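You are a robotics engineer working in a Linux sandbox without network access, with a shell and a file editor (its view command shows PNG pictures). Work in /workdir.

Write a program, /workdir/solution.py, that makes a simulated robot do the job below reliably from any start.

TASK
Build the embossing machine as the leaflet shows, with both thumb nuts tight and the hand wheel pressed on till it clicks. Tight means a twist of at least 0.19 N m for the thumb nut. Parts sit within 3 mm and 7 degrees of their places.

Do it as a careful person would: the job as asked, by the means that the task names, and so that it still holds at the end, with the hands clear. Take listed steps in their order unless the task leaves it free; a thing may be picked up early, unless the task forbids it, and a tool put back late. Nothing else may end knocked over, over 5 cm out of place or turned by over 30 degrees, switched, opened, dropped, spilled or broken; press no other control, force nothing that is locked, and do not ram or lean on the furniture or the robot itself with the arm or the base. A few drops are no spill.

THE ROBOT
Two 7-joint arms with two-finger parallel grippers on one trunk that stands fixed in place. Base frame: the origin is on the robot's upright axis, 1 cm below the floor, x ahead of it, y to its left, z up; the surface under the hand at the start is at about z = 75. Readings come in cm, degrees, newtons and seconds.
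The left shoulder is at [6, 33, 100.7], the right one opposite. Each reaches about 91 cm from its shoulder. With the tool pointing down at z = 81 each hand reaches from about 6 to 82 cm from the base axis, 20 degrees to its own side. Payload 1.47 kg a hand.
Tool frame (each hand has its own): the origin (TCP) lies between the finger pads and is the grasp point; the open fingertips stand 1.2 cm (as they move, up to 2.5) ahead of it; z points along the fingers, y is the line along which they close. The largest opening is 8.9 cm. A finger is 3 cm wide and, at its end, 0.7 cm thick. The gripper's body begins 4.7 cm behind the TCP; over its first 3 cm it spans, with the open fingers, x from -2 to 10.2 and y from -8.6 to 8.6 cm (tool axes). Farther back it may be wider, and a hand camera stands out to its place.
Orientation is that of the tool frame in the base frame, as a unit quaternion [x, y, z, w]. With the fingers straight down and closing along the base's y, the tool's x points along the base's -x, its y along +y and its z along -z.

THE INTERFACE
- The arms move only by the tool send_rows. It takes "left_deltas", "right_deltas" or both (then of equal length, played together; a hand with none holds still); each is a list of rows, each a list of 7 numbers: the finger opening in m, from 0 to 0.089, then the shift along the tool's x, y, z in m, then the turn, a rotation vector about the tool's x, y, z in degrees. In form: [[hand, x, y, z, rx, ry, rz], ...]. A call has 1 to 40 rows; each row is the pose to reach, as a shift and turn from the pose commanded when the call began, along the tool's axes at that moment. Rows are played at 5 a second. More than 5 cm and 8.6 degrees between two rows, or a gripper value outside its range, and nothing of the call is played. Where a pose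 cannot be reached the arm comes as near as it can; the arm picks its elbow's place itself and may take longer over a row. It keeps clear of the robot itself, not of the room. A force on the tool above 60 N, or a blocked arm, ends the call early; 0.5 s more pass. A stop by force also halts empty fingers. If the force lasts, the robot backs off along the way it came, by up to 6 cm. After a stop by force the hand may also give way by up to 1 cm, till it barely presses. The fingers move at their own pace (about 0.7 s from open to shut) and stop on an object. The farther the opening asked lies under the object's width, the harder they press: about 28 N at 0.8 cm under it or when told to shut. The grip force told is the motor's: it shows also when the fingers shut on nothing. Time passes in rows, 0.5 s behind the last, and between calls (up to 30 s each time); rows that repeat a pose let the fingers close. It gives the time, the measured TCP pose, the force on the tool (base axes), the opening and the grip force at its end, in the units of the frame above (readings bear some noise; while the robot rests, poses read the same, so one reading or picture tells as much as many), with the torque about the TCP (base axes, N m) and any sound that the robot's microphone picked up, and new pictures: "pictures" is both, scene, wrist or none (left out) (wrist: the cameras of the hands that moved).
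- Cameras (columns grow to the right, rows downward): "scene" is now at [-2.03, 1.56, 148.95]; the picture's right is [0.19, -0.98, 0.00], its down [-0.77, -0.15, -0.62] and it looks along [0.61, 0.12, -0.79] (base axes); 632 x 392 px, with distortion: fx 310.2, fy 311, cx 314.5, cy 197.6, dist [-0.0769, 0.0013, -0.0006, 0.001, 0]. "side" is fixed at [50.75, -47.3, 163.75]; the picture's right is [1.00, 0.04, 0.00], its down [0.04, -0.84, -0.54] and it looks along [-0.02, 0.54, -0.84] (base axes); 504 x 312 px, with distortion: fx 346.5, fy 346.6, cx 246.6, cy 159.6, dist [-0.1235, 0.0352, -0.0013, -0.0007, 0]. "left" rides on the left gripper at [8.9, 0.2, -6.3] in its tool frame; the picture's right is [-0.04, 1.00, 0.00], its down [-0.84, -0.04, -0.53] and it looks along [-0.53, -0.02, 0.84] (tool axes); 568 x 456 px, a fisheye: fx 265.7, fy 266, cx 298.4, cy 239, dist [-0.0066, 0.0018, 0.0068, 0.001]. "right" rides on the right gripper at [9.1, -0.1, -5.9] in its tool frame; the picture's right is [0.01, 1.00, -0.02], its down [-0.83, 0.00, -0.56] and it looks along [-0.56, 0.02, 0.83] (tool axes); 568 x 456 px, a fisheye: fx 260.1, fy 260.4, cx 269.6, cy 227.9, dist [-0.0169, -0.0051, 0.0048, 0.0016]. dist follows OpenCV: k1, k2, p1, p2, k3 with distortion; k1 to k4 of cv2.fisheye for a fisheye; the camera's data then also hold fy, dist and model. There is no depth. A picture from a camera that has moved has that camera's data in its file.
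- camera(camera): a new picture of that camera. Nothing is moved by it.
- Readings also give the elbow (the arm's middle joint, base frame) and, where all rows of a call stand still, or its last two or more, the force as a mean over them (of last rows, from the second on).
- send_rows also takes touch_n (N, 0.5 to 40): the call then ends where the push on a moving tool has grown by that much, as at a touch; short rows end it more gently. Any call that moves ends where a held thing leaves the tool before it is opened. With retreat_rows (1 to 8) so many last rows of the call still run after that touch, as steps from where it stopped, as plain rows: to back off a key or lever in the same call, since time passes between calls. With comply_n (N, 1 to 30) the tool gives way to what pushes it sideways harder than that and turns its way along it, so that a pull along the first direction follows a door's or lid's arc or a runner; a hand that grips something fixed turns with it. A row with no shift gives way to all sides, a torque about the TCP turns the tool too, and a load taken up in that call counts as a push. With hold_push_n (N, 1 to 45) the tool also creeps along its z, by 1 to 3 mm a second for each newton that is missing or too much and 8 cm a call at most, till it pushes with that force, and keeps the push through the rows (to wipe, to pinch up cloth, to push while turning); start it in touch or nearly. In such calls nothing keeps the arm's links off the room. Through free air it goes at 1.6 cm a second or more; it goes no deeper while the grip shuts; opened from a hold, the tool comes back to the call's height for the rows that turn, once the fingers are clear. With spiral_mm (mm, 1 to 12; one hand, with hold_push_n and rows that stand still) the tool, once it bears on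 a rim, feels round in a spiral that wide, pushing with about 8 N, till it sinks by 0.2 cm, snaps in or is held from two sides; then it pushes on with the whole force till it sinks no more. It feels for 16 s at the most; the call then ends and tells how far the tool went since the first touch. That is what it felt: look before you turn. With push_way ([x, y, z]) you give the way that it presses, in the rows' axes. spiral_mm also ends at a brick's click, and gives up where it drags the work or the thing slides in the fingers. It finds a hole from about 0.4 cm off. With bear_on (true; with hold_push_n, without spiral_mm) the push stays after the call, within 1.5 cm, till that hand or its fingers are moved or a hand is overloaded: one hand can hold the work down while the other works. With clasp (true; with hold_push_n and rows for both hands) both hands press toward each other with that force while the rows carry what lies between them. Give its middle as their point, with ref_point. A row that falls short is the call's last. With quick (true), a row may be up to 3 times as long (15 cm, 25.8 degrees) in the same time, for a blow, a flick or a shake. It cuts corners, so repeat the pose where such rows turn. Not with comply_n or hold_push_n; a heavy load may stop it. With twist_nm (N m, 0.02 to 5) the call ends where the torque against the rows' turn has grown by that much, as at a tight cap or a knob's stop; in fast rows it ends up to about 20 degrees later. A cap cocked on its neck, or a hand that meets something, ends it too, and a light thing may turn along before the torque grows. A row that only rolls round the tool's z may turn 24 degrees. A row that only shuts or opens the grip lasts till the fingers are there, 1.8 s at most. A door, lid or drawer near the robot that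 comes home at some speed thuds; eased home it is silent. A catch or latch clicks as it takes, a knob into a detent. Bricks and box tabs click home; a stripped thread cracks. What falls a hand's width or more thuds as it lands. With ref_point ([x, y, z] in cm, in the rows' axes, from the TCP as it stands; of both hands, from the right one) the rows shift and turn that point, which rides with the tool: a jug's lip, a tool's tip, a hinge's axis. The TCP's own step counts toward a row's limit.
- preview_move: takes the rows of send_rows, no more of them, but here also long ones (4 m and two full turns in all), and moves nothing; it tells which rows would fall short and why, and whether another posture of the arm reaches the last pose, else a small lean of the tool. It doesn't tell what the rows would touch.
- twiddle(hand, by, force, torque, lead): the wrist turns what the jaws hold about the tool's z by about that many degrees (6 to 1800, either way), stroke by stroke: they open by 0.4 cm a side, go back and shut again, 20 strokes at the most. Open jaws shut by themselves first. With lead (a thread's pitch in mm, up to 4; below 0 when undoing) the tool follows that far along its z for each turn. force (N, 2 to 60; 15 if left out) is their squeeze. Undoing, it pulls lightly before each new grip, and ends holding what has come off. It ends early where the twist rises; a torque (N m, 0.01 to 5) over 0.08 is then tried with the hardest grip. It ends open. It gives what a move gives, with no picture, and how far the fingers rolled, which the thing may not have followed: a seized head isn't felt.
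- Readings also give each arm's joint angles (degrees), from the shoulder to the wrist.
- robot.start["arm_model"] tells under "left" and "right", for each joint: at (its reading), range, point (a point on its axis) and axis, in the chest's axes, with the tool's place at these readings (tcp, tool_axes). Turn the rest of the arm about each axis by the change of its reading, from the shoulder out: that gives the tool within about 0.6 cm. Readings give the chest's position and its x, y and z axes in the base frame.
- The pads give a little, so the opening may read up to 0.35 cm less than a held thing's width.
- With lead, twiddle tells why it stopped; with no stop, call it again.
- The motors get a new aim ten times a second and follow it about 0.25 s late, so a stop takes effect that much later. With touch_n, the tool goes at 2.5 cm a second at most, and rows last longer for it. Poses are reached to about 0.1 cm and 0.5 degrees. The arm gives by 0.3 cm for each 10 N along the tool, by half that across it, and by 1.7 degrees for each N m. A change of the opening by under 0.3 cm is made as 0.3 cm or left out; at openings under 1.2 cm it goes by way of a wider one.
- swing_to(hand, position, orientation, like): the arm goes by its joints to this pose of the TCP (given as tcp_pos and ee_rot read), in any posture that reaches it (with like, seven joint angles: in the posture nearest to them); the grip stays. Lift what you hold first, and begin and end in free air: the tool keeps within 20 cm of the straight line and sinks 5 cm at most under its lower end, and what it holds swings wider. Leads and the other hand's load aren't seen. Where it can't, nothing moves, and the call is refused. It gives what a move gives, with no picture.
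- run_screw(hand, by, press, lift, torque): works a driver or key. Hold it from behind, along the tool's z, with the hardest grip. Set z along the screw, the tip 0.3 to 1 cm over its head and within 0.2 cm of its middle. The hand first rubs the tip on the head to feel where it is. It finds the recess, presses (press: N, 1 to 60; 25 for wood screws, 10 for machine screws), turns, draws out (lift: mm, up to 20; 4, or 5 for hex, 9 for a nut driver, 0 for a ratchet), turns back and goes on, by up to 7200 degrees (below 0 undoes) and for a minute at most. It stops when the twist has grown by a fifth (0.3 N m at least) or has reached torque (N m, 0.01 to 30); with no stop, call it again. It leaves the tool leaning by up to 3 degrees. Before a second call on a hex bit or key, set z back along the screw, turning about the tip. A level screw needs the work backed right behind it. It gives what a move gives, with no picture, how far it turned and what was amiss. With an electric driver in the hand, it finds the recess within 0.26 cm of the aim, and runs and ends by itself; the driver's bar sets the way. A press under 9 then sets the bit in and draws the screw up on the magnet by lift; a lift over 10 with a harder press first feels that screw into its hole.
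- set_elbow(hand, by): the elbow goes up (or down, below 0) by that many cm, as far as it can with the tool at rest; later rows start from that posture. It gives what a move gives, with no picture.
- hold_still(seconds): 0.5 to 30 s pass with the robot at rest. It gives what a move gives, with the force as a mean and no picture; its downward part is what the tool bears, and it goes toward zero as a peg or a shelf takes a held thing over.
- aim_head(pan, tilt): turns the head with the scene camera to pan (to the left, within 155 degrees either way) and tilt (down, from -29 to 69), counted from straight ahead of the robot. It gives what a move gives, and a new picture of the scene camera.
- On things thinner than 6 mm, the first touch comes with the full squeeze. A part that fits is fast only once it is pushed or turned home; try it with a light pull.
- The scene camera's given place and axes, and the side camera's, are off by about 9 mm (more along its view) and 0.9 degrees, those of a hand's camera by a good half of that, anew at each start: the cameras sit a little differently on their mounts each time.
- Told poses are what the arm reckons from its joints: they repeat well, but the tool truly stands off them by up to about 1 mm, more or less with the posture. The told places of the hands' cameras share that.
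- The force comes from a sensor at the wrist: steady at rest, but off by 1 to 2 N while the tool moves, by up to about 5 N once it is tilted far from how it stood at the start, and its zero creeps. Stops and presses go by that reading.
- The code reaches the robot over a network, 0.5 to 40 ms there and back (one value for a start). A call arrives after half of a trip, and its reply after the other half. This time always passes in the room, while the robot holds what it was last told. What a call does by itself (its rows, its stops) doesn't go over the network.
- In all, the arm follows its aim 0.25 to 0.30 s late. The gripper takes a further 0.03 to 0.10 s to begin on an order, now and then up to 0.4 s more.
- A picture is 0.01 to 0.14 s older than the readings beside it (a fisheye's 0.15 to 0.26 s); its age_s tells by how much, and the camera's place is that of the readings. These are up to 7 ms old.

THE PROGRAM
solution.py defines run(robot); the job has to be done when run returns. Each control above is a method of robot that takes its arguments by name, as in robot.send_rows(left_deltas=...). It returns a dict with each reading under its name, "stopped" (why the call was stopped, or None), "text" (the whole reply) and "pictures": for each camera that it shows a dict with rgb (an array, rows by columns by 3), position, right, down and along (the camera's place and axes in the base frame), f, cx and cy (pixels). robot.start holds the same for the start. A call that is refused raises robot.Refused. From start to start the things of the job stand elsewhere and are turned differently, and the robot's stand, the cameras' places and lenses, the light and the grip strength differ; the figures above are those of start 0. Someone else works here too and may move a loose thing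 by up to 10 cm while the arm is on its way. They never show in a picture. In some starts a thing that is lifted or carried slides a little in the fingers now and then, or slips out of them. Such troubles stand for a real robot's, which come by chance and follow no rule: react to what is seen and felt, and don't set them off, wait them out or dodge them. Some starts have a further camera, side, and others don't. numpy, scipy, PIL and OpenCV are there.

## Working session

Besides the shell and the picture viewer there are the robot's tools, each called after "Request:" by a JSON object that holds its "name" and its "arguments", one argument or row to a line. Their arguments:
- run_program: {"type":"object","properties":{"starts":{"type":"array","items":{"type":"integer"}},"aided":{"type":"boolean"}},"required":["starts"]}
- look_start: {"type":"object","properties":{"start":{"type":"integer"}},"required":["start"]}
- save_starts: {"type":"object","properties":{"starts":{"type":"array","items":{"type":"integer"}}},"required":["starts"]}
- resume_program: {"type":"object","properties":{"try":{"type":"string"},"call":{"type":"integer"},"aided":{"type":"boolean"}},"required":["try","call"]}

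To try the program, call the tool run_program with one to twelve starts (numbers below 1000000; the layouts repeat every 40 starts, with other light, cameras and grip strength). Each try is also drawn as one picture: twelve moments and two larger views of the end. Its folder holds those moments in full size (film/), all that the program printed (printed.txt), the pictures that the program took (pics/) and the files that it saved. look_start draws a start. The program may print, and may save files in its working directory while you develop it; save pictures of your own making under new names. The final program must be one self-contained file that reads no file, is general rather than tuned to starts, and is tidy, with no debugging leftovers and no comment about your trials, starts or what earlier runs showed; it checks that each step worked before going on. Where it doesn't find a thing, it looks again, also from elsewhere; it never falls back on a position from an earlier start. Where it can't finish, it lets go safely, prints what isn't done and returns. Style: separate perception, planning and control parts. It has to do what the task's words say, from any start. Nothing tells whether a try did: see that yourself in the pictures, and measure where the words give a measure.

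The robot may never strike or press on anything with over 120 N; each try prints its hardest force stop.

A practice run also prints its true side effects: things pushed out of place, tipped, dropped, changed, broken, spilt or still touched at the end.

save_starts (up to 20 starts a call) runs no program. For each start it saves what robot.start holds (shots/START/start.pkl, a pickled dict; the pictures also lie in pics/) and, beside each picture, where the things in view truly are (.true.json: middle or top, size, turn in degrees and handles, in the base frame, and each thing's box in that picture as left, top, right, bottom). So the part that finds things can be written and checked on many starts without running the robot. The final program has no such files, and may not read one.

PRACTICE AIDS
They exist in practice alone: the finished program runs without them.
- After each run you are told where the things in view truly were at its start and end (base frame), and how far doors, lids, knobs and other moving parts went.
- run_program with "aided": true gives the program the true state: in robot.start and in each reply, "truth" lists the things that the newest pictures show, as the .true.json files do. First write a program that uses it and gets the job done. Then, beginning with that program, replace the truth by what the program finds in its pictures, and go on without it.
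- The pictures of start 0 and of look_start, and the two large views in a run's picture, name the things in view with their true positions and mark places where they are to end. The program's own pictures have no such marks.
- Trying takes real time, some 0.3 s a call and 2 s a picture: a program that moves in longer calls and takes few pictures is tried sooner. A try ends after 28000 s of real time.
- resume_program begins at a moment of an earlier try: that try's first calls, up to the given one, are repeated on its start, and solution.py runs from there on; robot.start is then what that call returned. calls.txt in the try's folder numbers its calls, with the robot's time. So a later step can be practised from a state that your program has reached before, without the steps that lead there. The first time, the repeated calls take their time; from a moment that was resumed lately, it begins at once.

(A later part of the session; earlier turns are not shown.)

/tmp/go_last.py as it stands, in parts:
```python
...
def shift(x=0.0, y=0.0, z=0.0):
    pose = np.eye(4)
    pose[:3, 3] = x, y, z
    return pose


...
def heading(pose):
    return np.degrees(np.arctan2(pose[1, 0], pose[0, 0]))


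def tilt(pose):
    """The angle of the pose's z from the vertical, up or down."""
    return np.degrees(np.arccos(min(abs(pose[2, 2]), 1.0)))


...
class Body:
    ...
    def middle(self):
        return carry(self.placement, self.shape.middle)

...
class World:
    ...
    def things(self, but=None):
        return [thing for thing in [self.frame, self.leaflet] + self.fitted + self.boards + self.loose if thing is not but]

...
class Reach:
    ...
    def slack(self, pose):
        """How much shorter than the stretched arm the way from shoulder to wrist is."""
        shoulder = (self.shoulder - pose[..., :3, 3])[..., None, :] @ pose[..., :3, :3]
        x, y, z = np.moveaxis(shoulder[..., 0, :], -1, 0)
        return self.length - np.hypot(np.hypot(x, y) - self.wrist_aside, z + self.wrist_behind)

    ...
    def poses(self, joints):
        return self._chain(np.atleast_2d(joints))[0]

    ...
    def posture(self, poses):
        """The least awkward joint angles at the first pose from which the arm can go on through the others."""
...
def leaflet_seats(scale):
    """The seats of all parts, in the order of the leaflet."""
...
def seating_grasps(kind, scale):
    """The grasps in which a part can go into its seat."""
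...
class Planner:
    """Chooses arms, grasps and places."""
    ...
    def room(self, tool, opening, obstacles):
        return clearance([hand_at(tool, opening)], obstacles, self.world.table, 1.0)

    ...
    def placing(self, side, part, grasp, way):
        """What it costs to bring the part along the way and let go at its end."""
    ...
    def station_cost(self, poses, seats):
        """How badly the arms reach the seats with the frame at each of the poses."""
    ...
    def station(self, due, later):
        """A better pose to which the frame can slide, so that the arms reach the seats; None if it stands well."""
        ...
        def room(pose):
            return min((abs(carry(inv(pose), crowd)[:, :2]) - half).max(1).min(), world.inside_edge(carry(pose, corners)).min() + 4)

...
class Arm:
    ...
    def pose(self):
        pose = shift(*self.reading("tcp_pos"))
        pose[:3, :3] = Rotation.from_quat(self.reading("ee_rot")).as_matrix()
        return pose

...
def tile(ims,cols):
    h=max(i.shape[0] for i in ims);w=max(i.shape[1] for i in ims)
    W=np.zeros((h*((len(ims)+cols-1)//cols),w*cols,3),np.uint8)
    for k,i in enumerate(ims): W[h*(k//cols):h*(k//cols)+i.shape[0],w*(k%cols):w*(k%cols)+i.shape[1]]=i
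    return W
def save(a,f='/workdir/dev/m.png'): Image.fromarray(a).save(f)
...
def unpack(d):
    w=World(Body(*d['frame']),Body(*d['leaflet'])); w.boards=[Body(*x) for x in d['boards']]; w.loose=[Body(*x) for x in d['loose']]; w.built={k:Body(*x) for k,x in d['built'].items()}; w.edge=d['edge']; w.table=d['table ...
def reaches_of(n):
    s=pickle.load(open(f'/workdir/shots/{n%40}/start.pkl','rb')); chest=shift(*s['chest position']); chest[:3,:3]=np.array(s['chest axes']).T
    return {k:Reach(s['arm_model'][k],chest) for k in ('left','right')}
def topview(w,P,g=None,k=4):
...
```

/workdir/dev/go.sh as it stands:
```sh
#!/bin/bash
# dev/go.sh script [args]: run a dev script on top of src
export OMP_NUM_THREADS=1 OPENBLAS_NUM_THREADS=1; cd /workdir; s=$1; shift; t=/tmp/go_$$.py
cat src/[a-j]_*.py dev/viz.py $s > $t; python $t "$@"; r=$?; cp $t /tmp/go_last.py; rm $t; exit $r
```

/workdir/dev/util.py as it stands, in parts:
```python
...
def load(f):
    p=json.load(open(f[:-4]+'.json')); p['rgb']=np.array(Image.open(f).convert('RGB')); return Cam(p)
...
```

```bash
cd /workdir && cat src/e_reach.py; cat dev/w54.py; cat dev/viz.py; ls runs/040_start54 | head -80
```

```text
# =====================================================================================================
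# Planning: what the arms can reach, and by which way
# =====================================================================================================

TOOL_DOWN = turn("y", 180)
SHUT, WIDE_OPEN = 0.6, 8.9
CAMERA = np.array([9.0, 0.0, -6.1])


class Reach:
    """The kinematics of one arm. The third joint, which swivels the elbow, is chosen; the others follow."""

    SWIVELS = (0, 20, -20, 40, -40, 60, -60)
    SOLVED = [0, 1, 3, 4, 5, 6]

    def __init__(self, model, chest):
        self.home = np.array(model["at"])
        self.limits = np.array(model["range"])
        self.points = carry(chest, model["point"])
        self.axes = unit(np.array(model["axis"]) @ chest[:3, :3].T)
        tool = shift(*model["tcp"])
        tool[:3, :3] = Rotation.from_matrix(np.array(model["tool_axes"]).T).as_matrix()
        self.tool = chest @ tool
        self.shoulder, elbow, wrist = self.points[[0, 3, 5]]
        self.length = norm(elbow - self.shoulder) + norm(wrist - elbow)
        wrist = carry(inv(self.tool), wrist)
        self.wrist_aside, self.wrist_behind = np.hypot(*wrist[:2]), -wrist[2]
        self.roll_sense = np.sign(self.axes[6] @ self.tool[:3, 2])

    def slack(self, pose):
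        """How much shorter than the stretched arm the way from shoulder to wrist is."""
        shoulder = (self.shoulder - pose[..., :3, 3])[..., None, :] @ pose[..., :3, :3]
        x, y, z = np.moveaxis(shoulder[..., 0, :], -1, 0)
        return self.length - np.hypot(np.hypot(x, y) - self.wrist_aside, z + self.wrist_behind)

    def bearing(self, point):
        return np.degrees(np.arctan2(point[1] - self.shoulder[1], point[0] - self.shoulder[0]))

    def _chain(self, joints):
        """Tool poses and Jacobians for rows of joint angles."""
        count = len(joints)
        total, origins, axes = np.tile(np.eye(4), (count, 1, 1)), [], []
        for point, axis, angle in zip(self.points, self.axes, np.radians(joints - self.home).T):
            origins.append(total[:, :3, :3] @ point + total[:, :3, 3])
            axes.append(total[:, :3, :3] @ axis)
            link = np.tile(np.eye(4), (count, 1, 1))
            link[:, :3, :3] = Rotation.from_rotvec(angle[:, None] * axis).as_matrix()
            link[:, :3, 3] = point - link[:, :3, :3] @ point
            total = total @ link
        total, origins, axes = total @ self.tool, np.stack(origins, 1), np.stack(axes, 1)
        return total, np.concatenate([np.cross(axes, total[:, None, :3, 3] - origins), 20 * axes], 2).swapaxes(1, 2)

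    def poses(self, joints):
        return self._chain(np.atleast_2d(joints))[0]

    def solve(self, targets, seeds):
        """Joint angles near the seeds for the target poses, and whether each was reached."""
        joints = np.array(seeds, float)
        for _ in range(25):
            poses, jacobians = self._chain(joints)
            off = Rotation.from_matrix(targets[..., :3, :3] @ poses[:, :3, :3].swapaxes(1, 2)).as_rotvec()
            miss = np.hstack([targets[..., :3, 3] - poses[:, :3, 3], 20 * off])
            reached = norm(miss, axis=1) < 0.05
            if reached.all():
                break
            slope = jacobians[:, :, self.SOLVED]
            step = np.linalg.solve(slope.swapaxes(1, 2) @ slope + 0.3 * np.eye(6), slope.swapaxes(1, 2) @ miss[..., None])
            step = np.degrees(step[..., 0])
            joints[:, self.SOLVED] += step / np.maximum(1, abs(step).max(1, keepdims=True) / 25)
        return joints, reached

    def strain(self, joints):
        """How awkward postures are; infinite near a joint's limit."""
        room = np.minimum(joints - self.limits[:, 0], self.limits[:, 1] - joints).min(1)
        cost = (abs(joints[:, 2]) / 40 + (np.maximum(0, 30 - room) / 14) ** 2
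                + (np.maximum(0, 25 - joints[:, 5]) / 12) ** 2 + (np.maximum(0, 55 - joints[:, 3]) / 15) ** 2)
        return np.where((room > 9) & (joints[:, 3] > 33) & (joints[:, 5] > 5), cost, np.inf)

    def posture(self, poses):
        """The least awkward joint angles at the first pose from which the arm can go on through the others."""
        bearing = self.bearing(carry(poses[0], (0, 0, -self.wrist_behind)))
        seeds = np.array([(bearing * self.axes[0, 2] - 0.7 * s, 40, s, 85, 0, 70, 0) for s in self.SWIVELS])
        seeds[:, 6] = [heading(inv(pose) @ poses[0]) * self.roll_sense for pose in self.poses(seeds)]
        first, reached = self.solve(poses[0], seeds)
        joints = first = wrap(first)
        cost = np.where(reached, self.strain(first), np.inf)
        for pose in poses[1:]:
            if np.isfinite(cost).any():
                joints, reached = self.solve(pose, joints)
                cost = np.maximum(cost, np.where(reached, self.strain(joints), np.inf))
        return first[cost.argmin()], cost.min()

    def drawn_in(self, pose):
        """The pose drawn toward the shoulder as far as reaching it needs."""
        inward = unit(np.r_[(self.shoulder - pose[:3, 3])[:2], 0])
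        for _ in range(60):
            if self.slack(pose) < 1.5:
                pose = shift(*0.5 * inward) @ pose
        return pose


def hand_at(pose, opening):
    return Body("hand", pose, shape=hand_shape(round(opening, 1)))


def clearance(movers, obstacles, floor=-np.inf, enough=3.0):
    """The least distance of the movers from the obstacles and the floor, up to what is enough."""
    least = enough
    for mover in movers:
        probes = mover.probes
        least = min(least, probes[:, 2].min() - floor)
        for obstacle in obstacles:
            if norm(mover.middle - obstacle.middle) > mover.radius + obstacle.radius + enough:
                continue
            close = probes[norm(probes - obstacle.middle, axis=1) < obstacle.radius + max(least, 0) + 3]
            distances = obstacle.distance(close) if len(close) else np.array([np.inf])
            if distances.min() < max(least, 0) + 3:
                least = min(least, distances.min(), mover.distance(obstacle.probes).min())
    return least


def spare_room(way, ends, room):
    """By how much a way keeps more clearance than it should; near its ends, given with their own, less will do."""
    return min(room(pose) - min(2.9, *(min(own, 0.7 * own) + 0.15 * gap(pose, end)[0] - 0.05 for end, own in ends)) for pose in way)


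def plan_rise(reach, pose, joints, level, room):
    """A pose at the level, with its posture, to which the tool can rise: straight up, or else aslant and leaning."""
    options, own = [], room(pose)
    strays = np.random.default_rng(0).normal(size=(40, 6)) * (2.5, 2.5, 0, 10, 10, 0)
    for stray in [np.zeros(6), *strays]:
        above = reach.drawn_in(shift(*stray[:2], level - pose[2, 3]) @ pose @ from_step(stray * (0, 0, 0, 1, 1, 1)))
        postures, reached = reach.solve(above, [joints])
        count = int(gap(pose, above)[0] / 1.5) + 2
        least = min(room(between(pose, above, (k + 1) / count)) for k in range(count))
        options.append(((above, postures[0]), least - 5 * (not reached[0])))
        if options[-1][1] > min(0.7 * own, own, 0.8):
            break
    return best_few(options)[0]


def plan_way(reach, start, start_joints, goal, goal_joints, room, lowest):
    """Tool poses from the start to the goal, as near the lowest level as room(pose), the clearance at a pose, allows.

    Returns None where every way would run into something.
    """
    ways, ends = [], [(start, room(start)), (goal, room(goal))]
    lowest = max(lowest, min(start[2, 3], goal[2, 3]))
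    for level in lowest + np.array([0, 4, 8, 12, 16, 20, 25]):
        stops = [(start, start_joints), (goal, goal_joints)]
        stops[1:1] = [plan_rise(reach, pose, joints, level, room) for pose, joints in stops if level > pose[2, 3] + 1]
        way = []
        for (a, a_joints), (b, b_joints) in zip(stops, stops[1:]):
            shares = np.linspace(0, 1, int(max(abs(b_joints - a_joints).max() / 6, gap(a, b)[0] / 2)) + 2)
            poses = reach.poses(a_joints + shares[:, None] * (b_joints - a_joints))
            way += [pose @ between(inv(poses[0]) @ a, inv(poses[-1]) @ b, share)
                    for pose, share in zip(poses[1:], shares[1:])]
        spare = spare_room(way, ends, room)
        if spare >= 0:
            return way
        ways.append((way, min(min(map(room, way)), 0.8) + 0.2 * spare))
    way = best_few(ways)[0]
    note('tight way', round(min(map(room, way)), 2), round(ends[0][1], 2), round(ends[1][1], 2))
    return way if min(map(room, way)) > min(0.0, ends[0][1], ends[1][1]) - 0.15 else None


def plan_view(reach, joints, target, room, distance, earlier=(), slant=15.0, leaning=0.0):
    """A tool pose, with its posture, from which the hand's camera sees the target.

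    The line of sight is to be about so long and so slanted, and unlike those from the earlier eyes.
    """
    bearing, options = reach.bearing(target), []
    for spin, lean, aside, farther in itertools.product(range(30, 331, 30), (-15, 0, 15, 30, 45), (5, 18, 32), (0, 3, 7)):
        axes = turn("z", bearing) @ turn("y", -lean) @ turn("z", spin) @ TOOL_DOWN
        sight = (axes @ turn("y", -aside))[:3, 2]
        pose = shift(*(target - (distance + farther) * sight)) @ axes @ shift(*-CAMERA)
        alike = max([sight @ unit(target - eye) for eye in earlier], default=0.0)
        cost = (abs(np.degrees(np.arccos(-sight[2])) - slant) / 10 + abs(lean - leaning) / 15 + farther / 3 + abs(aside - 22) / 25
                + abs(spin - 180 + reach.roll_sense * joints[6]) / 150 + max(0.0, 40 - np.degrees(np.arccos(min(alike, 1.0)))) / 8)
        if reach.slack(pose) > 1.0:
            options.append((cost, pose))
    for _, pose in sorted(options, key=lambda option: option[0]):
        if room(pose) > 2.0:
            posture, strain = reach.posture([pose])
            if strain < 3:
                return pose, posture
    return None


ims=[]
for c in (467,758,813,855,946):
    d=pickle.load(open(f'runs/040_start54/state_{c}.pkl','rb')); w=unpack(d); P=Planner(w,reaches_of(54)); S=leaflet_seats(w.scale)
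    print(c,w.frame.pose[:3,3],heading(w.frame.pose),P.station_cost(w.frame.pose[None],S[-1:])); g=P.station(S[-1:],[]) if c>850 else None
    if g is not None: print('goal',g[:3,3],heading(g),P.station_cost(g[None],S[-1:]))
    ims.append(topview(w,P,g,3))
seat=S[-1]; part=[p for p in w.loose if p.kind=='wheel'][0]; goal=w.frame.pose@seat.poses[0]
for gr in seating_grasps('wheel',w.scale):
    t=goal@gr.hold; print(round(tilt(t)),round(float(P.reaches['right'].slack(t)),2),P.room(t,gr.width+.7,w.things(but=part)),P.placing('right',part,gr,[w.frame.pose@shift(*seat.way[0])@seat.poses[0],goal]))
save(tile(ims,3))
import json,glob,pickle,time,sys
from PIL import Image
np.set_printoptions(precision=3,suppress=True,linewidth=170)
def loadpic(f):
    p=json.load(open(f[:-4]+'.json')); p['rgb']=np.array(Image.open(f).convert('RGB')); return p
def tile(ims,cols):
    h=max(i.shape[0] for i in ims);w=max(i.shape[1] for i in ims)
    W=np.zeros((h*((len(ims)+cols-1)//cols),w*cols,3),np.uint8)
    for k,i in enumerate(ims): W[h*(k//cols):h*(k//cols)+i.shape[0],w*(k%cols):w*(k%cols)+i.shape[1]]=i
    return W
def save(a,f='/workdir/dev/m.png'): Image.fromarray(a).save(f)
def draw(v,bodies,size=450,screens=(),gamma=1.3,focus=None,half=None,dots=True):
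    outs=[v.outline(b,screens)[1] for b in bodies]
    if isinstance(focus,str): c=np.array(v.rgb.shape[1::-1])/2; h=c[0]
    elif focus is not None: c=v.pixels(np.asarray(focus,float)); h=half
    else:
        P=outs[0] if len(outs[0]) else np.array([[0,0],[568,456.]]); c=(P.min(0)+P.max(0))/2; h=half or np.ptp(P,axis=0).max()/2+10
    k=size/(2*h); sg=-1 if v.fisheye else 1
    M=np.array([[sg*k,0,size/2-sg*k*c[0]],[0,sg*k,size/2-sg*k*c[1]]])
    im=cv2.warpAffine((255*(v.rgb/255)**(1/gamma)).astype(np.uint8),M,(size,size),flags=cv2.INTER_CUBIC)
    for n,P in enumerate(outs if dots else []):
        for p in P@M[:,:2].T+M[:,2]:
            if k>1.5: cv2.circle(im,(int(p[0]*16),int(p[1]*16)),14,[(0,255,0),(255,0,0),(0,255,255),(255,255,0)][n%4],-1,cv2.LINE_AA,4)
            elif 0<=p[0]<size-1 and 0<=p[1]<size-1: im[int(p[1]+.5),int(p[0]+.5)]=[(0,255,0),(255,0,0),(0,255,255),(255,255,0)][n%4]
    return im
def truth(s):
    th={}
    for f in glob.glob(f'/workdir/shots/{s}/pics/*.true.json'):
        for t in json.load(open(f))['things']: th[(t['name'],tuple(t['centre']))]=t
    return list(th.values())

def records(run):
    out=[]
    with open(f'/workdir/runs/{run}/views.pkl','rb') as f:
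        while True:
            try: out.append(pickle.load(f))
            except EOFError: break
    return out
def mkview(r,err='rec'):
    p=dict(r['picture']); p['rgb']=cv2.imdecode(p['rgb'],1)
    v=View(p,r['tool'],r['opening'],r['err'] if isinstance(err,str) else err); v.tag=r['tag']; return v
def raw(r):
    im=cv2.imdecode(r['picture']['rgb'],1)
    return np.ascontiguousarray(im[::-1,::-1]) if r['tool'] is not None else im
def alltruth(R):
    T={}
    for r in R:
        for t in r['truth'] or []: T[(t['name'],tuple(t['centre']))]=t
    return list(T.values())
def named(T,n): return [t for t in T if t['name']==n]
SETS=[r.split('/')[-1] for r in sorted(glob.glob('/workdir/runs/01[01]_*'))]
def dataset(run):
    R=records(run); T=alltruth(R); have={t['name'] for t in T}; T+=[t for t in truth(int(run.split('start')[1])%40) if t['name'] not in have]
    E,F,s=pickle.load(open('/workdir/dev/cal5.pkl','rb'))[run]
    V=[mkview(r,None if r['tool'] is None else E[r['tag']=='right']) for r in R]
    return V,T,Body('frame',F,s)
def tbody(t,kind,s=1.): return Body(kind,shift(*t['centre'][:2],t['foot_top_z'][0])@turn('z',t['yaw']),s)
NM={'platform':'feed platform','bridge':'top bridge','wheel':'hand wheel','nut':'thumb nut','block':'bearing block','frame':'embosser frame'}
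def pack(w):
    b=lambda x:(x.kind,x.pose,x.scale)
    return dict(frame=b(w.frame),leaflet=b(w.leaflet),boards=[b(x) for x in w.boards],loose=[b(x) for x in w.loose],built={k:b(x) for k,x in w.built.items()},edge=w.edge,table=w.table)
def unpack(d):
    w=World(Body(*d['frame']),Body(*d['leaflet'])); w.boards=[Body(*x) for x in d['boards']]; w.loose=[Body(*x) for x in d['loose']]; w.built={k:Body(*x) for k,x in d['built'].items()}; w.edge=d['edge']; w.table=d['table']; return w
def reaches_of(n):
    s=pickle.load(open(f'/workdir/shots/{n%40}/start.pkl','rb')); chest=shift(*s['chest position']); chest[:3,:3]=np.array(s['chest axes']).T
    return {k:Reach(s['arm_model'][k],chest) for k in ('left','right')}
def topview(w,P,g=None,k=4):
    im=np.full((100*k//2+60,130*k,3),255,np.uint8); px=lambda p:(int((65-p[1])*k),int((98-p[0])*k))
    for b in w.things()+([w.frame.at(g)] if g is not None else []):
        for s in b.shape.solids:
            c=cv2.convexHull(np.array([px(p) for p in carry(b.placement,s)])); cv2.polylines(im,[c],True,(255,0,0) if g is not None and b.pose is g else (0,0,0),1)
    p,n=w.edge; t=np.array([-n[1],n[0],0]); cv2.line(im,px(p-70*t),px(p+70*t),(0,150,0),1)
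    for r in P.reaches.values():
        for h,col in((3,(0,0,255)),(16,(0,200,255))):
            R=max(d for d in np.arange(50,80,.25) if r.slack(shift(r.shoulder[0]+d,r.shoulder[1],w.table+h)@TOOL_DOWN)>.8); cv2.circle(im,px(r.shoulder),int(R*k),col,1)
    return im
note=lambda *a: print(">>",*a) if "-v" in sys.argv else None
calls.txt
film
film.png
log.txt
pics
printed.txt
solution.py
state_1046.pkl
state_116.pkl
state_1160.pkl
state_1185.pkl
state_122.pkl
state_1298.pkl
state_143.pkl
state_149.pkl
state_171.pkl
state_177.pkl
state_200.pkl
state_206.pkl
state_301.pkl
state_307.pkl
state_333.pkl
state_339.pkl
state_362.pkl
state_467.pkl
state_477.pkl
state_49.pkl
state_509.pkl
state_530.pkl
state_557.pkl
state_758.pkl
state_798.pkl
state_81.pkl
state_813.pkl
state_849.pkl
state_855.pkl
state_93.pkl
state_946.pkl
views.pkl
```

```bash
cd /workdir && cat > dev/w54.py <<'EOF'
ims=[]
for c in (467,758,813,855,946,1046):
    d=pickle.load(open(f'runs/040_start54/state_{c}.pkl','rb')); w=unpack(d); P=Planner(w,reaches_of(54)); S=leaflet_seats(w.scale)
    print(c,w.frame.pose[:3,3],heading(w.frame.pose),P.station_cost(w.frame.pose[None],S[-1:]),[ (p.kind,p.middle.round(1)) for p in w.loose], list(w.built)[-1]); g=P.station(S[-1:],[]) if c>850 else None
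    if g is not None: print('goal',g[:3,3],heading(g),P.station_cost(g[None],S[-1:]))
    ims.append(topview(w,P,g,3))
    if c==855: part=[p for p in w.loose if p.kind=='wheel'][0]
seat=S[-1]; goal=w.frame.pose@seat.poses[0]
for gr in seating_grasps('wheel',w.scale):
    t=goal@gr.hold; print(round(tilt(t)),round(float(P.reaches['right'].slack(t)),2),P.room(t,gr.width+.7,w.things(but=part)),P.placing('right',part,gr,[w.frame.pose@shift(*seat.way[0])@seat.poses[0],goal]), P.reaches['right'].posture([t]))
save(tile(ims,3))
EOF
dev/go.sh dev/w54.py; grep -n "TROUBLE\|checkpoint\|>> state" runs/040_start54/log.txt | tail -30; cat dev/lg.sh; cat dev/sum.sh
```

```text
467 [53.887 15.881 74.418] -66.90546638517291 [3.649] [('platform', array([71.1,  3.1, 76.9])), ('platform', array([77.7, -2.7, 76.9])), ('wheel', array([64.1,  0.3, 78.1])), ('nut', array([73. , -8.2, 75.7]))] thumb nut at the gear end
758 [54.7   13.394 74.382] -71.29225599464202 [6.312] [('platform', array([71.1,  3.1, 76.9])), ('platform', array([77.7, -2.7, 76.9])), ('wheel', array([64.1,  0.3, 78.1])), ('nut', array([51.5, 17.9, 85.3]))] thumb nut at the wheel end
813 [50.568 29.452 74.395] -170.48658610498688 [0.] [('platform', array([77.7, -2.7, 76.9])), ('wheel', array([64.1,  0.3, 78.1])), ('nut', array([51.5, 17.9, 85.3]))] rear feed platform
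855 [51.525 29.2   74.396] -91.98103453931607 [0.] [('wheel', array([64.1,  0.3, 78.1])), ('nut', array([51.5, 17.9, 85.3]))] front feed platform
goal [53.525 30.2   74.396] -91.98103453931607 [0.]
946 [53.158 29.79  74.389] -91.15455765461589 [0.] [('nut', array([51.5, 17.9, 85.3]))] front feed platform
1046 [53.158 29.79  74.389] -91.15455765461589 [0.] [('nut', array([51.5, 17.9, 85.3]))] front feed platform
10 3.89 -1.3904406 inf (array([ 47.29 ,  55.575,   0.   ,  62.844,   8.145,  54.345, -45.889]), np.float64(0.0))
10 3.89 -1.3904406 inf (array([ 47.291,  55.589,   0.   ,  62.818,   8.143,  54.357, 134.114]), np.float64(0.0))
20 6.95 -1.9098144 inf (array([ 45.973,  49.855,   0.   ,  76.026,  20.735,  41.08 , -57.027]), np.float64(0.0))
20 6.95 -1.9098144 inf (array([ 45.974,  49.863,   0.   ,  76.007,  20.731,  41.089, 122.98 ]), np.float64(0.0))
30 9.54 -2.3627381 inf (array([ 45.284,  47.032,   0.   ,  83.88 ,  39.546,  32.761, -74.25 ]), np.float64(0.0))
30 9.54 -2.3627381 inf (array([ 45.284,  47.038,   0.   ,  83.866,  39.538,  32.767, 105.761]), np.float64(0.0))
40 11.57 -1.9068446 inf (array([ 44.494,  46.037,   0.   ,  87.732,  62.36 ,  30.479, -95.545]), np.float64(0.0))
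40 11.57 -1.9068446 inf (array([44.495, 46.041,  0.   , 87.721, 62.35 , 30.482, 84.468]), np.float64(0.0))
607:>> TROUBLE the nut is not where it was
675:>> TROUBLE the fingers missed the nut
710:>> TROUBLE there is no way to take the thumb nut at the wheel end to its place
1180:>> TROUBLE the wheel is not where it was
1296:>> TROUBLE the wheel is not where it was
1428:>> TROUBLE there is no way to take the hand wheel to its place
1459:>> TROUBLE the wheel is not where it was
1590:>> TROUBLE there is no way to take the hand wheel to its place
#!/bin/bash
# dev/lg.sh run from to [regex] [width]
awk -v a=$2 -v b=$3 '/^#/{n=substr($1,2)+0} n>=a && n<=b' /workdir/runs/$1/log.txt | grep -E "${4:-.}" | sed -E 's/  */ /g; s/ t=[0-9.None]*//; s/send_rows //; s/n=0 \{.camera[^}]*\} //; s/\[.taken.\]//; s/ M=\[[^]]*\]//; s/: the force on the tool changed by as much as was asked.*/ touch/; s/; the commanded.*//; s/ \{\}//; s/true-est/e/' | cut -c1-${5:-200}
#!/bin/bash
# dev/sum.sh NNN : troubles of a batch
for d in /workdir/runs/$1_*; do echo "$(basename $d): $(grep -c '^#' $d/log.txt) calls, nudges $(grep -E '>> (lower|slide on)' $d/log.txt | grep -vc '(0, 0)'), $(sed 's/; the commanded.*//; s/(the readings.*//' $d/printed.txt | uniq -c | sed 's/^ *1 //; s/^ *//' | cut -c1-${2:-170} | tr '\n' '|')"; done
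```

View /workdir/dev/m.png

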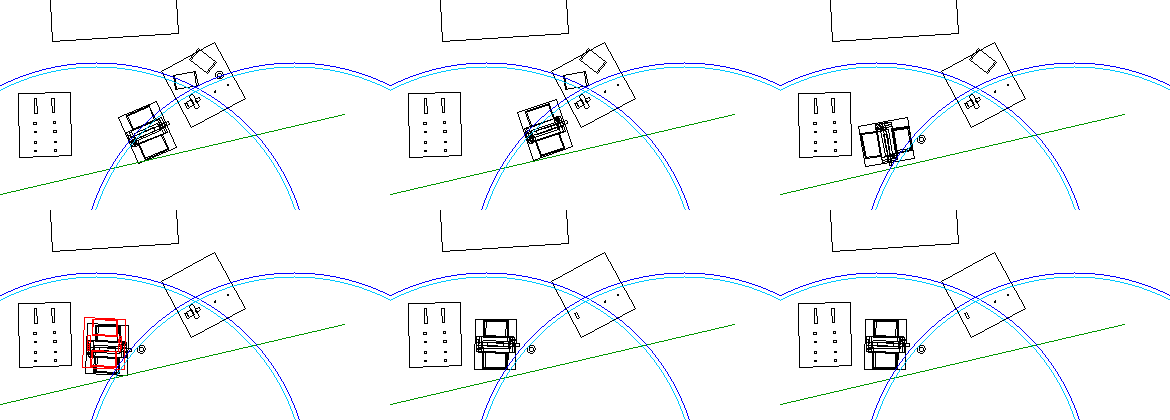

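```bash
cd /workdir && dev/lg.sh 040_start54 477 560 . 230 | head -130
```

```text
#477 camera right view 81 
>> sight nut 0.39 0.0 [-0.01 0.01 0.01 0. 0. -0. ] e [-2.86 -1.18 0.02] yaw 44.3 tilt 0
>> TROUBLE the nut is not where it was
>> ===== thumb nut at the wheel end call 477 cpu 118
#478 right n=6 p=[70.78, -6.86, 86.99] F=[0.26, -0.88, 0.1] w=8.87/0.0 q=[20, 56, 3, 50, -2, 75, -117] 
#479 hold_still right n=0 {'seconds': 0.5} p=[70.78, -6.87, 86.96] F=[0.55, -0.94, -0.1] w=8.87/0.1 q=[20, 56, 3, 50, -2, 75, -117] 
#480 camera right view 82 
#481 right n=22 p=[70.71, -9.17, 89.23] F=[0.2, -0.69, -0.12] w=8.87/0.0 q=[27, 53, -14, 52, 12, 77, -4] 
#482 hold_still right n=0 {'seconds': 0.5} p=[70.71, -9.17, 89.23] F=[0.03, -0.68, -0.04] w=8.87/0.1 q=[27, 53, -14, 52, 12, 77, -4] 
#483 camera right view 83 
#484 right n=23 p=[72.43, -11.05, 86.96] F=[0.39, -0.89, 0.06] w=8.87/0.1 q=[32, 60, -32, 46, 28, 80, 108] 
#485 swing_to right n=0 p=[72.4, -11.04, 86.98] F=[0.6, -0.8, -0.2] w=8.87/0.1 q=[18, 56, 0, 49, 0, 75, 118] 
#486 hold_still right n=0 {'seconds': 0.5} p=[72.39, -11.05, 86.98] F=[0.56, -0.79, -0.15] w=8.87/0.1 q=[19, 56, 0, 49, 0, 75, 118] 
#487 camera right view 84 
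>> found nut [(0.78, 0, [70.6, -6.3, 75.6])]
#488 right n=7 p=[69.0, -2.55, 84.62] F=[0.49, -0.46, 0.0] w=8.87/0.1 q=[24, 57, 5, 51, -4, 72, 95] 
#489 hold_still right n=0 {'seconds': 0.5} p=[69.01, -2.57, 84.61] F=[0.81, -0.86, 0.01] w=8.87/0.1 q=[24, 57, 5, 51, -4, 72, 95] 
#490 camera right view 85 
#491 right n=24 p=[70.28, -6.74, 82.88] F=[0.75, -0.74, 0.21] w=8.87/0.1 q=[11, 58, 22, 55, -20, 71, -22] 
#492 swing_to right n=0 p=[70.26, -6.73, 82.95] F=[0.4, -0.6, 0.2] w=8.87/0.2 q=[22, 56, 1, 56, -1, 69, -30] 
#493 hold_still right n=0 {'seconds': 0.5} p=[70.27, -6.73, 82.98] F=[0.47, -0.56, 0.18] w=8.87/0.0 q=[22, 56, 1, 56, -1, 69, -30] 
#494 camera right view 86 
>> sight nut 0.72 0.82 [ 0.05 0.03 0.11 -0.31 0.1 0. ] e [ 0.01 -0.08 0.03] yaw -43.4 tilt 0
#495 right n=15 p=[70.68, -6.29, 81.32] F=[0.83, -0.75, -0.08] w=3.83/0.0 q=[26, 59, -7, 54, 7, 68, 21] 
#496 hold_still right n=0 {'seconds': 0.5} p=[70.68, -6.29, 81.33] F=[0.65, -0.8, 0.06] w=3.83/0.1 q=[26, 59, -7, 54, 7, 68, 21] 
#497 camera right view 87 
>> sight nut 0.72 0.75 [ 0.01 -0.03 0. -0. 0. 0. ] e [-0.02 -0.08 0.02] yaw -43.4 tilt 0
#498 right n=12 {'touch_n': 4.0} p=[70.71, -6.29, 78.11] F=[0.44, -0.72, 0.03] w=3.83/0.1 q=[26, 61, -7, 55, 7, 65, 21] 
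#499 right n=4 {'touch_n': 4.0} p=[70.63, -6.33, 77.84] F=[0.33, -0.76, 0.02] w=3.83/0.1 q=[26, 61, -7, 55, 7, 64, 22] 
#500 right n=2 p=[70.65, -6.32, 77.73] F=[0.51, -0.78, 0.01] w=2.61/27.6 q=[26, 61, -7, 55, 7, 64, 22] 
#501 right n=7 {'touch_n': 12.0} p=[70.66, -6.29, 80.22] F=[0.8, -0.8, -0.2] w=2.61/28.1 q=[26, 59, -8, 54, 6, 67, 22] 
#502 right n=22 p=[57.4, 11.65, 92.04] F=[0.44, -0.14, -0.09] w=2.61/27.9 q=[49, 49, -16, 54, 12, 79, 102] 
#503 swing_to right n=0 p=[57.41, 11.79, 91.78] F=[0.7, -0.4, -0.2] w=2.61/28.4 q=[42, 49, -1, 54, 1, 78, 108] 
#504 hold_still right n=0 {'seconds': 0.5} p=[57.38, 11.78, 91.82] F=[0.55, -0.75, -0.17] w=2.61/28.0 q=[42, 48, -1, 54, 1, 78, 108] 
#505 camera right view 88 
>> load 0.82 [0. 0. 0. 0. 0. 0.] e [ 0.08 -0.02 0.12] yaw -42.8 tilt 0
>> frame 0.74 [-0.02 0.04 -0. 0. 0. -0.06] e [ 0.01 -0.02 0.01] yaw -0.0 tilt 0
#506 right n=5 p=[57.49, 11.73, 89.34] F=[0.64, -0.37, -0.35] w=2.61/27.6 q=[42, 49, -1, 57, 1, 74, 107] 
#507 hold_still right n=0 {'seconds': 0.5} p=[57.49, 11.73, 89.35] F=[0.54, -0.5, -0.2] w=2.61/27.3 q=[42, 49, -1, 57, 1, 74, 107] 
#508 camera right view 89 
>> load 0.76 [0. 0. 0. 0. 0. 0.] e [ 0.04 -0. 0.09] yaw -43.4 tilt 0
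>> frame 0.75 [ 0.02 -0.02 0. 0. 0. -0.01] e [-0.01 -0. 0.01] yaw -0.0 tilt 0
#509 right n=3 p=[57.49, 11.73, 89.34] F=[0.58, -0.46, 0.11] w=2.61/27.6 q=[42, 49, -1, 57, 1, 74, 108] 
>> ===== thumb nut at the wheel end hover call 509 cpu 122
#510 right n=3 p=[57.34, 11.76, 89.32] F=[0.57, -0.8, -0.25] w=2.61/28.0 q=[42, 49, -1, 57, 1, 74, 108] 
#511 right n=15 {'touch_n': 6.0} p=[57.42, 11.74, 88.11] F=[1.0, 0.0, 0.7] w=2.61/27.9 q=[42, 49, -1, 58, 1, 72, 108] ["stopped in row 11 (right hand) touch
>> lower (0, 0) [ 0. -0.03 0.69]
#512 right n=2 p=[57.41, 11.73, 88.11] F=[0.88, -0.54, -0.01] w=3.39/0.0 q=[42, 49, -1, 60, 1, 72, 107] 
#513 right n=7 p=[57.41, 11.73, 91.6] F=[0.5, -0.6, -0.1] w=3.39/0.1 q=[42, 48, -1, 55, 1, 77, 107] 
#514 hold_still right n=0 {'seconds': 0.5} p=[57.41, 11.73, 91.58] F=[0.57, -0.51, 0.02] w=3.39/0.1 q=[42, 48, -1, 55, 1, 77, 107] 
#515 camera right view 90 
>> frame 0.72 [-0. 0. 0. 0. 0. -0.15] e [-0.01 -0.01 0.01] yaw 0.1 tilt 0
>> sits 0.88 [ 0.03 -0. 0.7 ] [-0.17 -1.28 -0.26] e [ 0.02 -0.05 0.81] yaw -42.9 tilt 0
#516 right n=3 p=[57.47, 11.7, 90.05] F=[0.56, -0.7, -0.26] w=3.07/0.1 q=[42, 49, -1, 55, 1, 76, 108] 
#517 right n=2 p=[57.44, 11.79, 89.77] F=[0.8, -0.7, -0.2] w=3.07/0.0 q=[42, 49, -1, 56, 1, 75, 108] 
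#518 right n=12 p=[57.47, 11.83, 89.84] F=[0.6, -0.3, 0.4] w=3.07/0.0 q=[24, 53, 34, 55, -27, 78, -106] 
#519 right n=8 {'touch_n': 4.0} p=[57.4, 11.71, 87.99] F=[0.67, -0.84, -0.17] w=3.07/0.0 q=[24, 53, 34, 58, -27, 75, -105] 
#520 right n=2 p=[57.41, 11.72, 88.01] F=[0.78, -0.45, 0.01] w=2.61/28.0 q=[24, 53, 34, 58, -27, 75, -105] 
#521 right n=15 {'hold_push_n': 3.0, 'twist_nm': 0.12} p=[57.3, 11.7, 87.98] F=[-1.9, -0.9, 0.9] w=2.61/27.8 q=[32, 50, 16, 59, -13, 72, -10] ['stopped in row 8 (right hand): the torque grew by the amount asked
>> stroke 67 168 [ 0.09 -0.06 0.03] [ 16.5 -10.2] 2.61 [-1.9 -0.9 0.9] True
#522 right n=2 p=[57.5, 11.61, 87.96] F=[-0.02, -2.25, 0.74] w=2.93/0.1 q=[32, 50, 17, 59, -13, 72, -11] 
#523 right n=3 p=[57.28, 11.73, 88.87] F=[-0.3, 0.5, -16.4] w=2.96/0.1 q=[33, 50, 16, 57, -13, 75, -11] 
#524 hold_still right n=0 {'seconds': 0.5} p=[57.33, 11.72, 88.85] F=[-0.33, 0.89, -16.25] w=2.96/0.1 q=[32, 50, 16, 58, -13, 74, -11] 
#525 camera right view 91 
>> frame 0.51 [ 0.53 -0.13 -0. 0. 0. -2.59] e [-0.26 0. 0.51] yaw 0.7 tilt 5
#526 right n=3 p=[57.34, 11.04, 90.43] F=[0.4, -0.6, -0.1] w=2.96/0.0 q=[31, 47, 17, 60, -12, 74, -12] 
#527 right n=6 p=[57.44, 11.03, 90.6] F=[0.6, -0.5, -0.1] w=2.96/0.1 q=[24, 50, 31, 59, -24, 76, -97] 
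#528 right n=10 {'touch_n': 4.0} p=[57.35, 11.08, 89.24] F=[0.4, -1.0, 0.8] w=2.96/0.0 q=[24, 51, 31, 59, -24, 76, -97] ["stopped in row 7 (right hand) touch
#529 right n=2 p=[57.36, 11.1, 89.24] F=[0.59, -0.9, 0.57] w=2.96/0.1 q=[24, 51, 31, 59, -24, 76, -97] 
#530 right n=4 p=[57.36, 11.07, 91.08] F=[0.6, -0.8, 0.3] w=2.96/0.1 q=[25, 50, 31, 57, -24, 78, -97] 
>> TROUBLE the fingers missed the nut
>> ===== thumb nut at the wheel end call 530 cpu 123
#531 hold_still right n=0 {'seconds': 0.5} p=[57.36, 11.07, 91.09] F=[0.52, -0.76, 0.25] w=2.96/0.1 q=[25, 50, 31, 57, -24, 78, -97] 
#532 camera right view 92 
>> frame 0.44 [-0.06 0.11 0.01 0. 0. -0.94] e [1.98 0.03 0. ] yaw -0.3 tilt 0
>> sits 0.0 [0.08 0. 0.03] [-0.5 0.44 -0.02] e [2.03 0.09 0.81] yaw 43.7 tilt 0
#533 right n=8 p=[57.68, 10.64, 92.64] F=[0.63, -0.81, 0.13] w=8.87/0.1 q=[26, 50, 28, 55, -21, 80, -82] 
#534 swing_to right n=0 p=[57.71, 10.64, 92.76] F=[0.7, -0.4, 0.1] w=8.87/0.1 q=[40, 47, 1, 55, 0, 78, -90] 
#535 hold_still right n=0 {'seconds': 0.5} p=[57.72, 10.61, 92.69] F=[0.72, -0.45, -0.07] w=8.87/0.1 q=[40, 47, 1, 55, -1, 78, -90] 
#536 camera right view 93 
#537 right n=18 p=[56.87, 10.7, 92.61] F=[0.7, -0.88, 0.22] w=8.87/0.1 q=[48, 45, -12, 59, 9, 77, -4] 
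#538 hold_still right n=0 {'seconds': 0.5} p=[56.87, 10.7, 92.61] F=[0.53, -0.85, 0.05] w=8.87/0.0 q=[48, 45, -12, 59, 9, 77, -4] 
#539 camera right view 94 
>> frame 0.36 [-0.04 0.01 -0. 0. 0. -0.12] e [2.03 0.06 0. ] yaw -0.2 tilt 0
>> sits 0.0 [-0. 0.07 0.07] [-0.54 0.2 -0.03] e [2.08 0.09 0.81] yaw 43.8 tilt 0
#540 right n=33 p=[32.04, -41.98, 112.05] F=[0.27, -0.94, -0.05] w=8.87/0.0 q=[19, -43, -22, 124, -15, 96, 15] 
#541 swing_to right n=0 p=[32.05, -41.99, 112.0] F=[0.6, -0.6, 0.1] w=8.87/0.1 q=[-18, -38, 0, 125, 0, 93, -4] 
#542 left n=24 p=[46.03, 8.46, 90.72] F=[0.19, 0.63, 0.31] w=8.84/0.0 q=[23, -9, 8, 150, -18, 9, 114] 
#543 hold_still right n=0 {'seconds': 0.5} p=[32.03, -42.0, 112.03] F=[0.57, -0.72, 0.05] w=8.87/0.1 q=[-18, -38, -1, 125, 0, 93, -4] 
#544 camera left view 95 
#545 left n=21 p=[60.0, 7.5, 88.66] F=[0.31, 0.7, 0.38] w=8.84/0.2 q=[24, 43, 2, 66, -1, 86, 93] 
#546 hold_still right n=0 {'seconds': 0.5} p=[32.03, -41.99, 112.03] F=[0.47, -0.56, -0.01] w=8.87/0.0 q=[-18, -38, -1, 125, 0, 93, -4] 
#547 camera left view 96 
#548 left n=33 p=[61.75, 11.54, 88.72] F=[0.31, 0.74, 0.42] w=8.84/0.0 q=[2, 47, 32, 66, -21, 88, -81] 
#549 swing_to left n=0 p=[61.71, 11.53, 88.71] F=[0.5, 0.8, 0.5] w=8.84/0.0 q=[20, 43, 2, 66, -2, 86, -91] 
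#550 hold_still right n=0 {'seconds': 0.5} p=[32.03, -41.99, 112.03] F=[0.4, -0.69, -0.07] w=8.87/0.0 q=[-18, -38, -1, 125, 0, 93, -4] 
#551 camera left view 97 
>> found nut [(0.9, 0, [51.5, 17.9, 85.3])]
#552 left n=11 p=[52.72, 21.75, 94.21] F=[0.14, 0.63, 0.57] w=8.84/0.0 q=[13, 3, 0, 117, 0, 59, -95] 
#553 hold_still right n=0 {'seconds': 0.5} p=[32.03, -41.99, 112.03] F=[0.65, -0.4, 0.09] w=8.87/0.1 q=[-18, -38, -1, 125, 0, 93, -4] 
#554 camera left view 98 
#555 left n=23 p=[50.93, 17.83, 92.76] F=[0.37, 0.73, 0.42] w=8.84/0.0 q=[18, 3, 0, 120, 0, 56, 30] 
#556 hold_still right n=0 {'seconds': 0.5} p=[32.03, -41.99, 112.03] F=[0.6, -0.52, -0.11] w=8.87/0.0 q=[-18, -38, -1, 125, 0, 93, -4] 
#557 camera left view 99 
>> sight nut 0.88 0.79 [ 0.05 0.01 0.01 0. 0. -0. ] e [-0.02 -0.02 0.1 ] yaw 23.5 tilt 0
>> TROUBLE there is no way to take the thumb nut at the wheel end to its place
>> ===== thumb nut at the wheel end call 557 cpu 136
#558 left n=7 p=[56.75, 11.0, 92.71] F=[0.43, 0.62, 0.46] w=8.84/0.1 q=[21, 18, 3, 101, -1, 62, 31] 
#559 hold_still right n=0 {'seconds': 0.5} p=[32.03, -41.99, 112.03] F=[0.49, -0.74, -0.17] w=8.87/0.0 q=[-18, -38, -1, 125, 0, 93, -4] 
#560 camera left view 100 
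```

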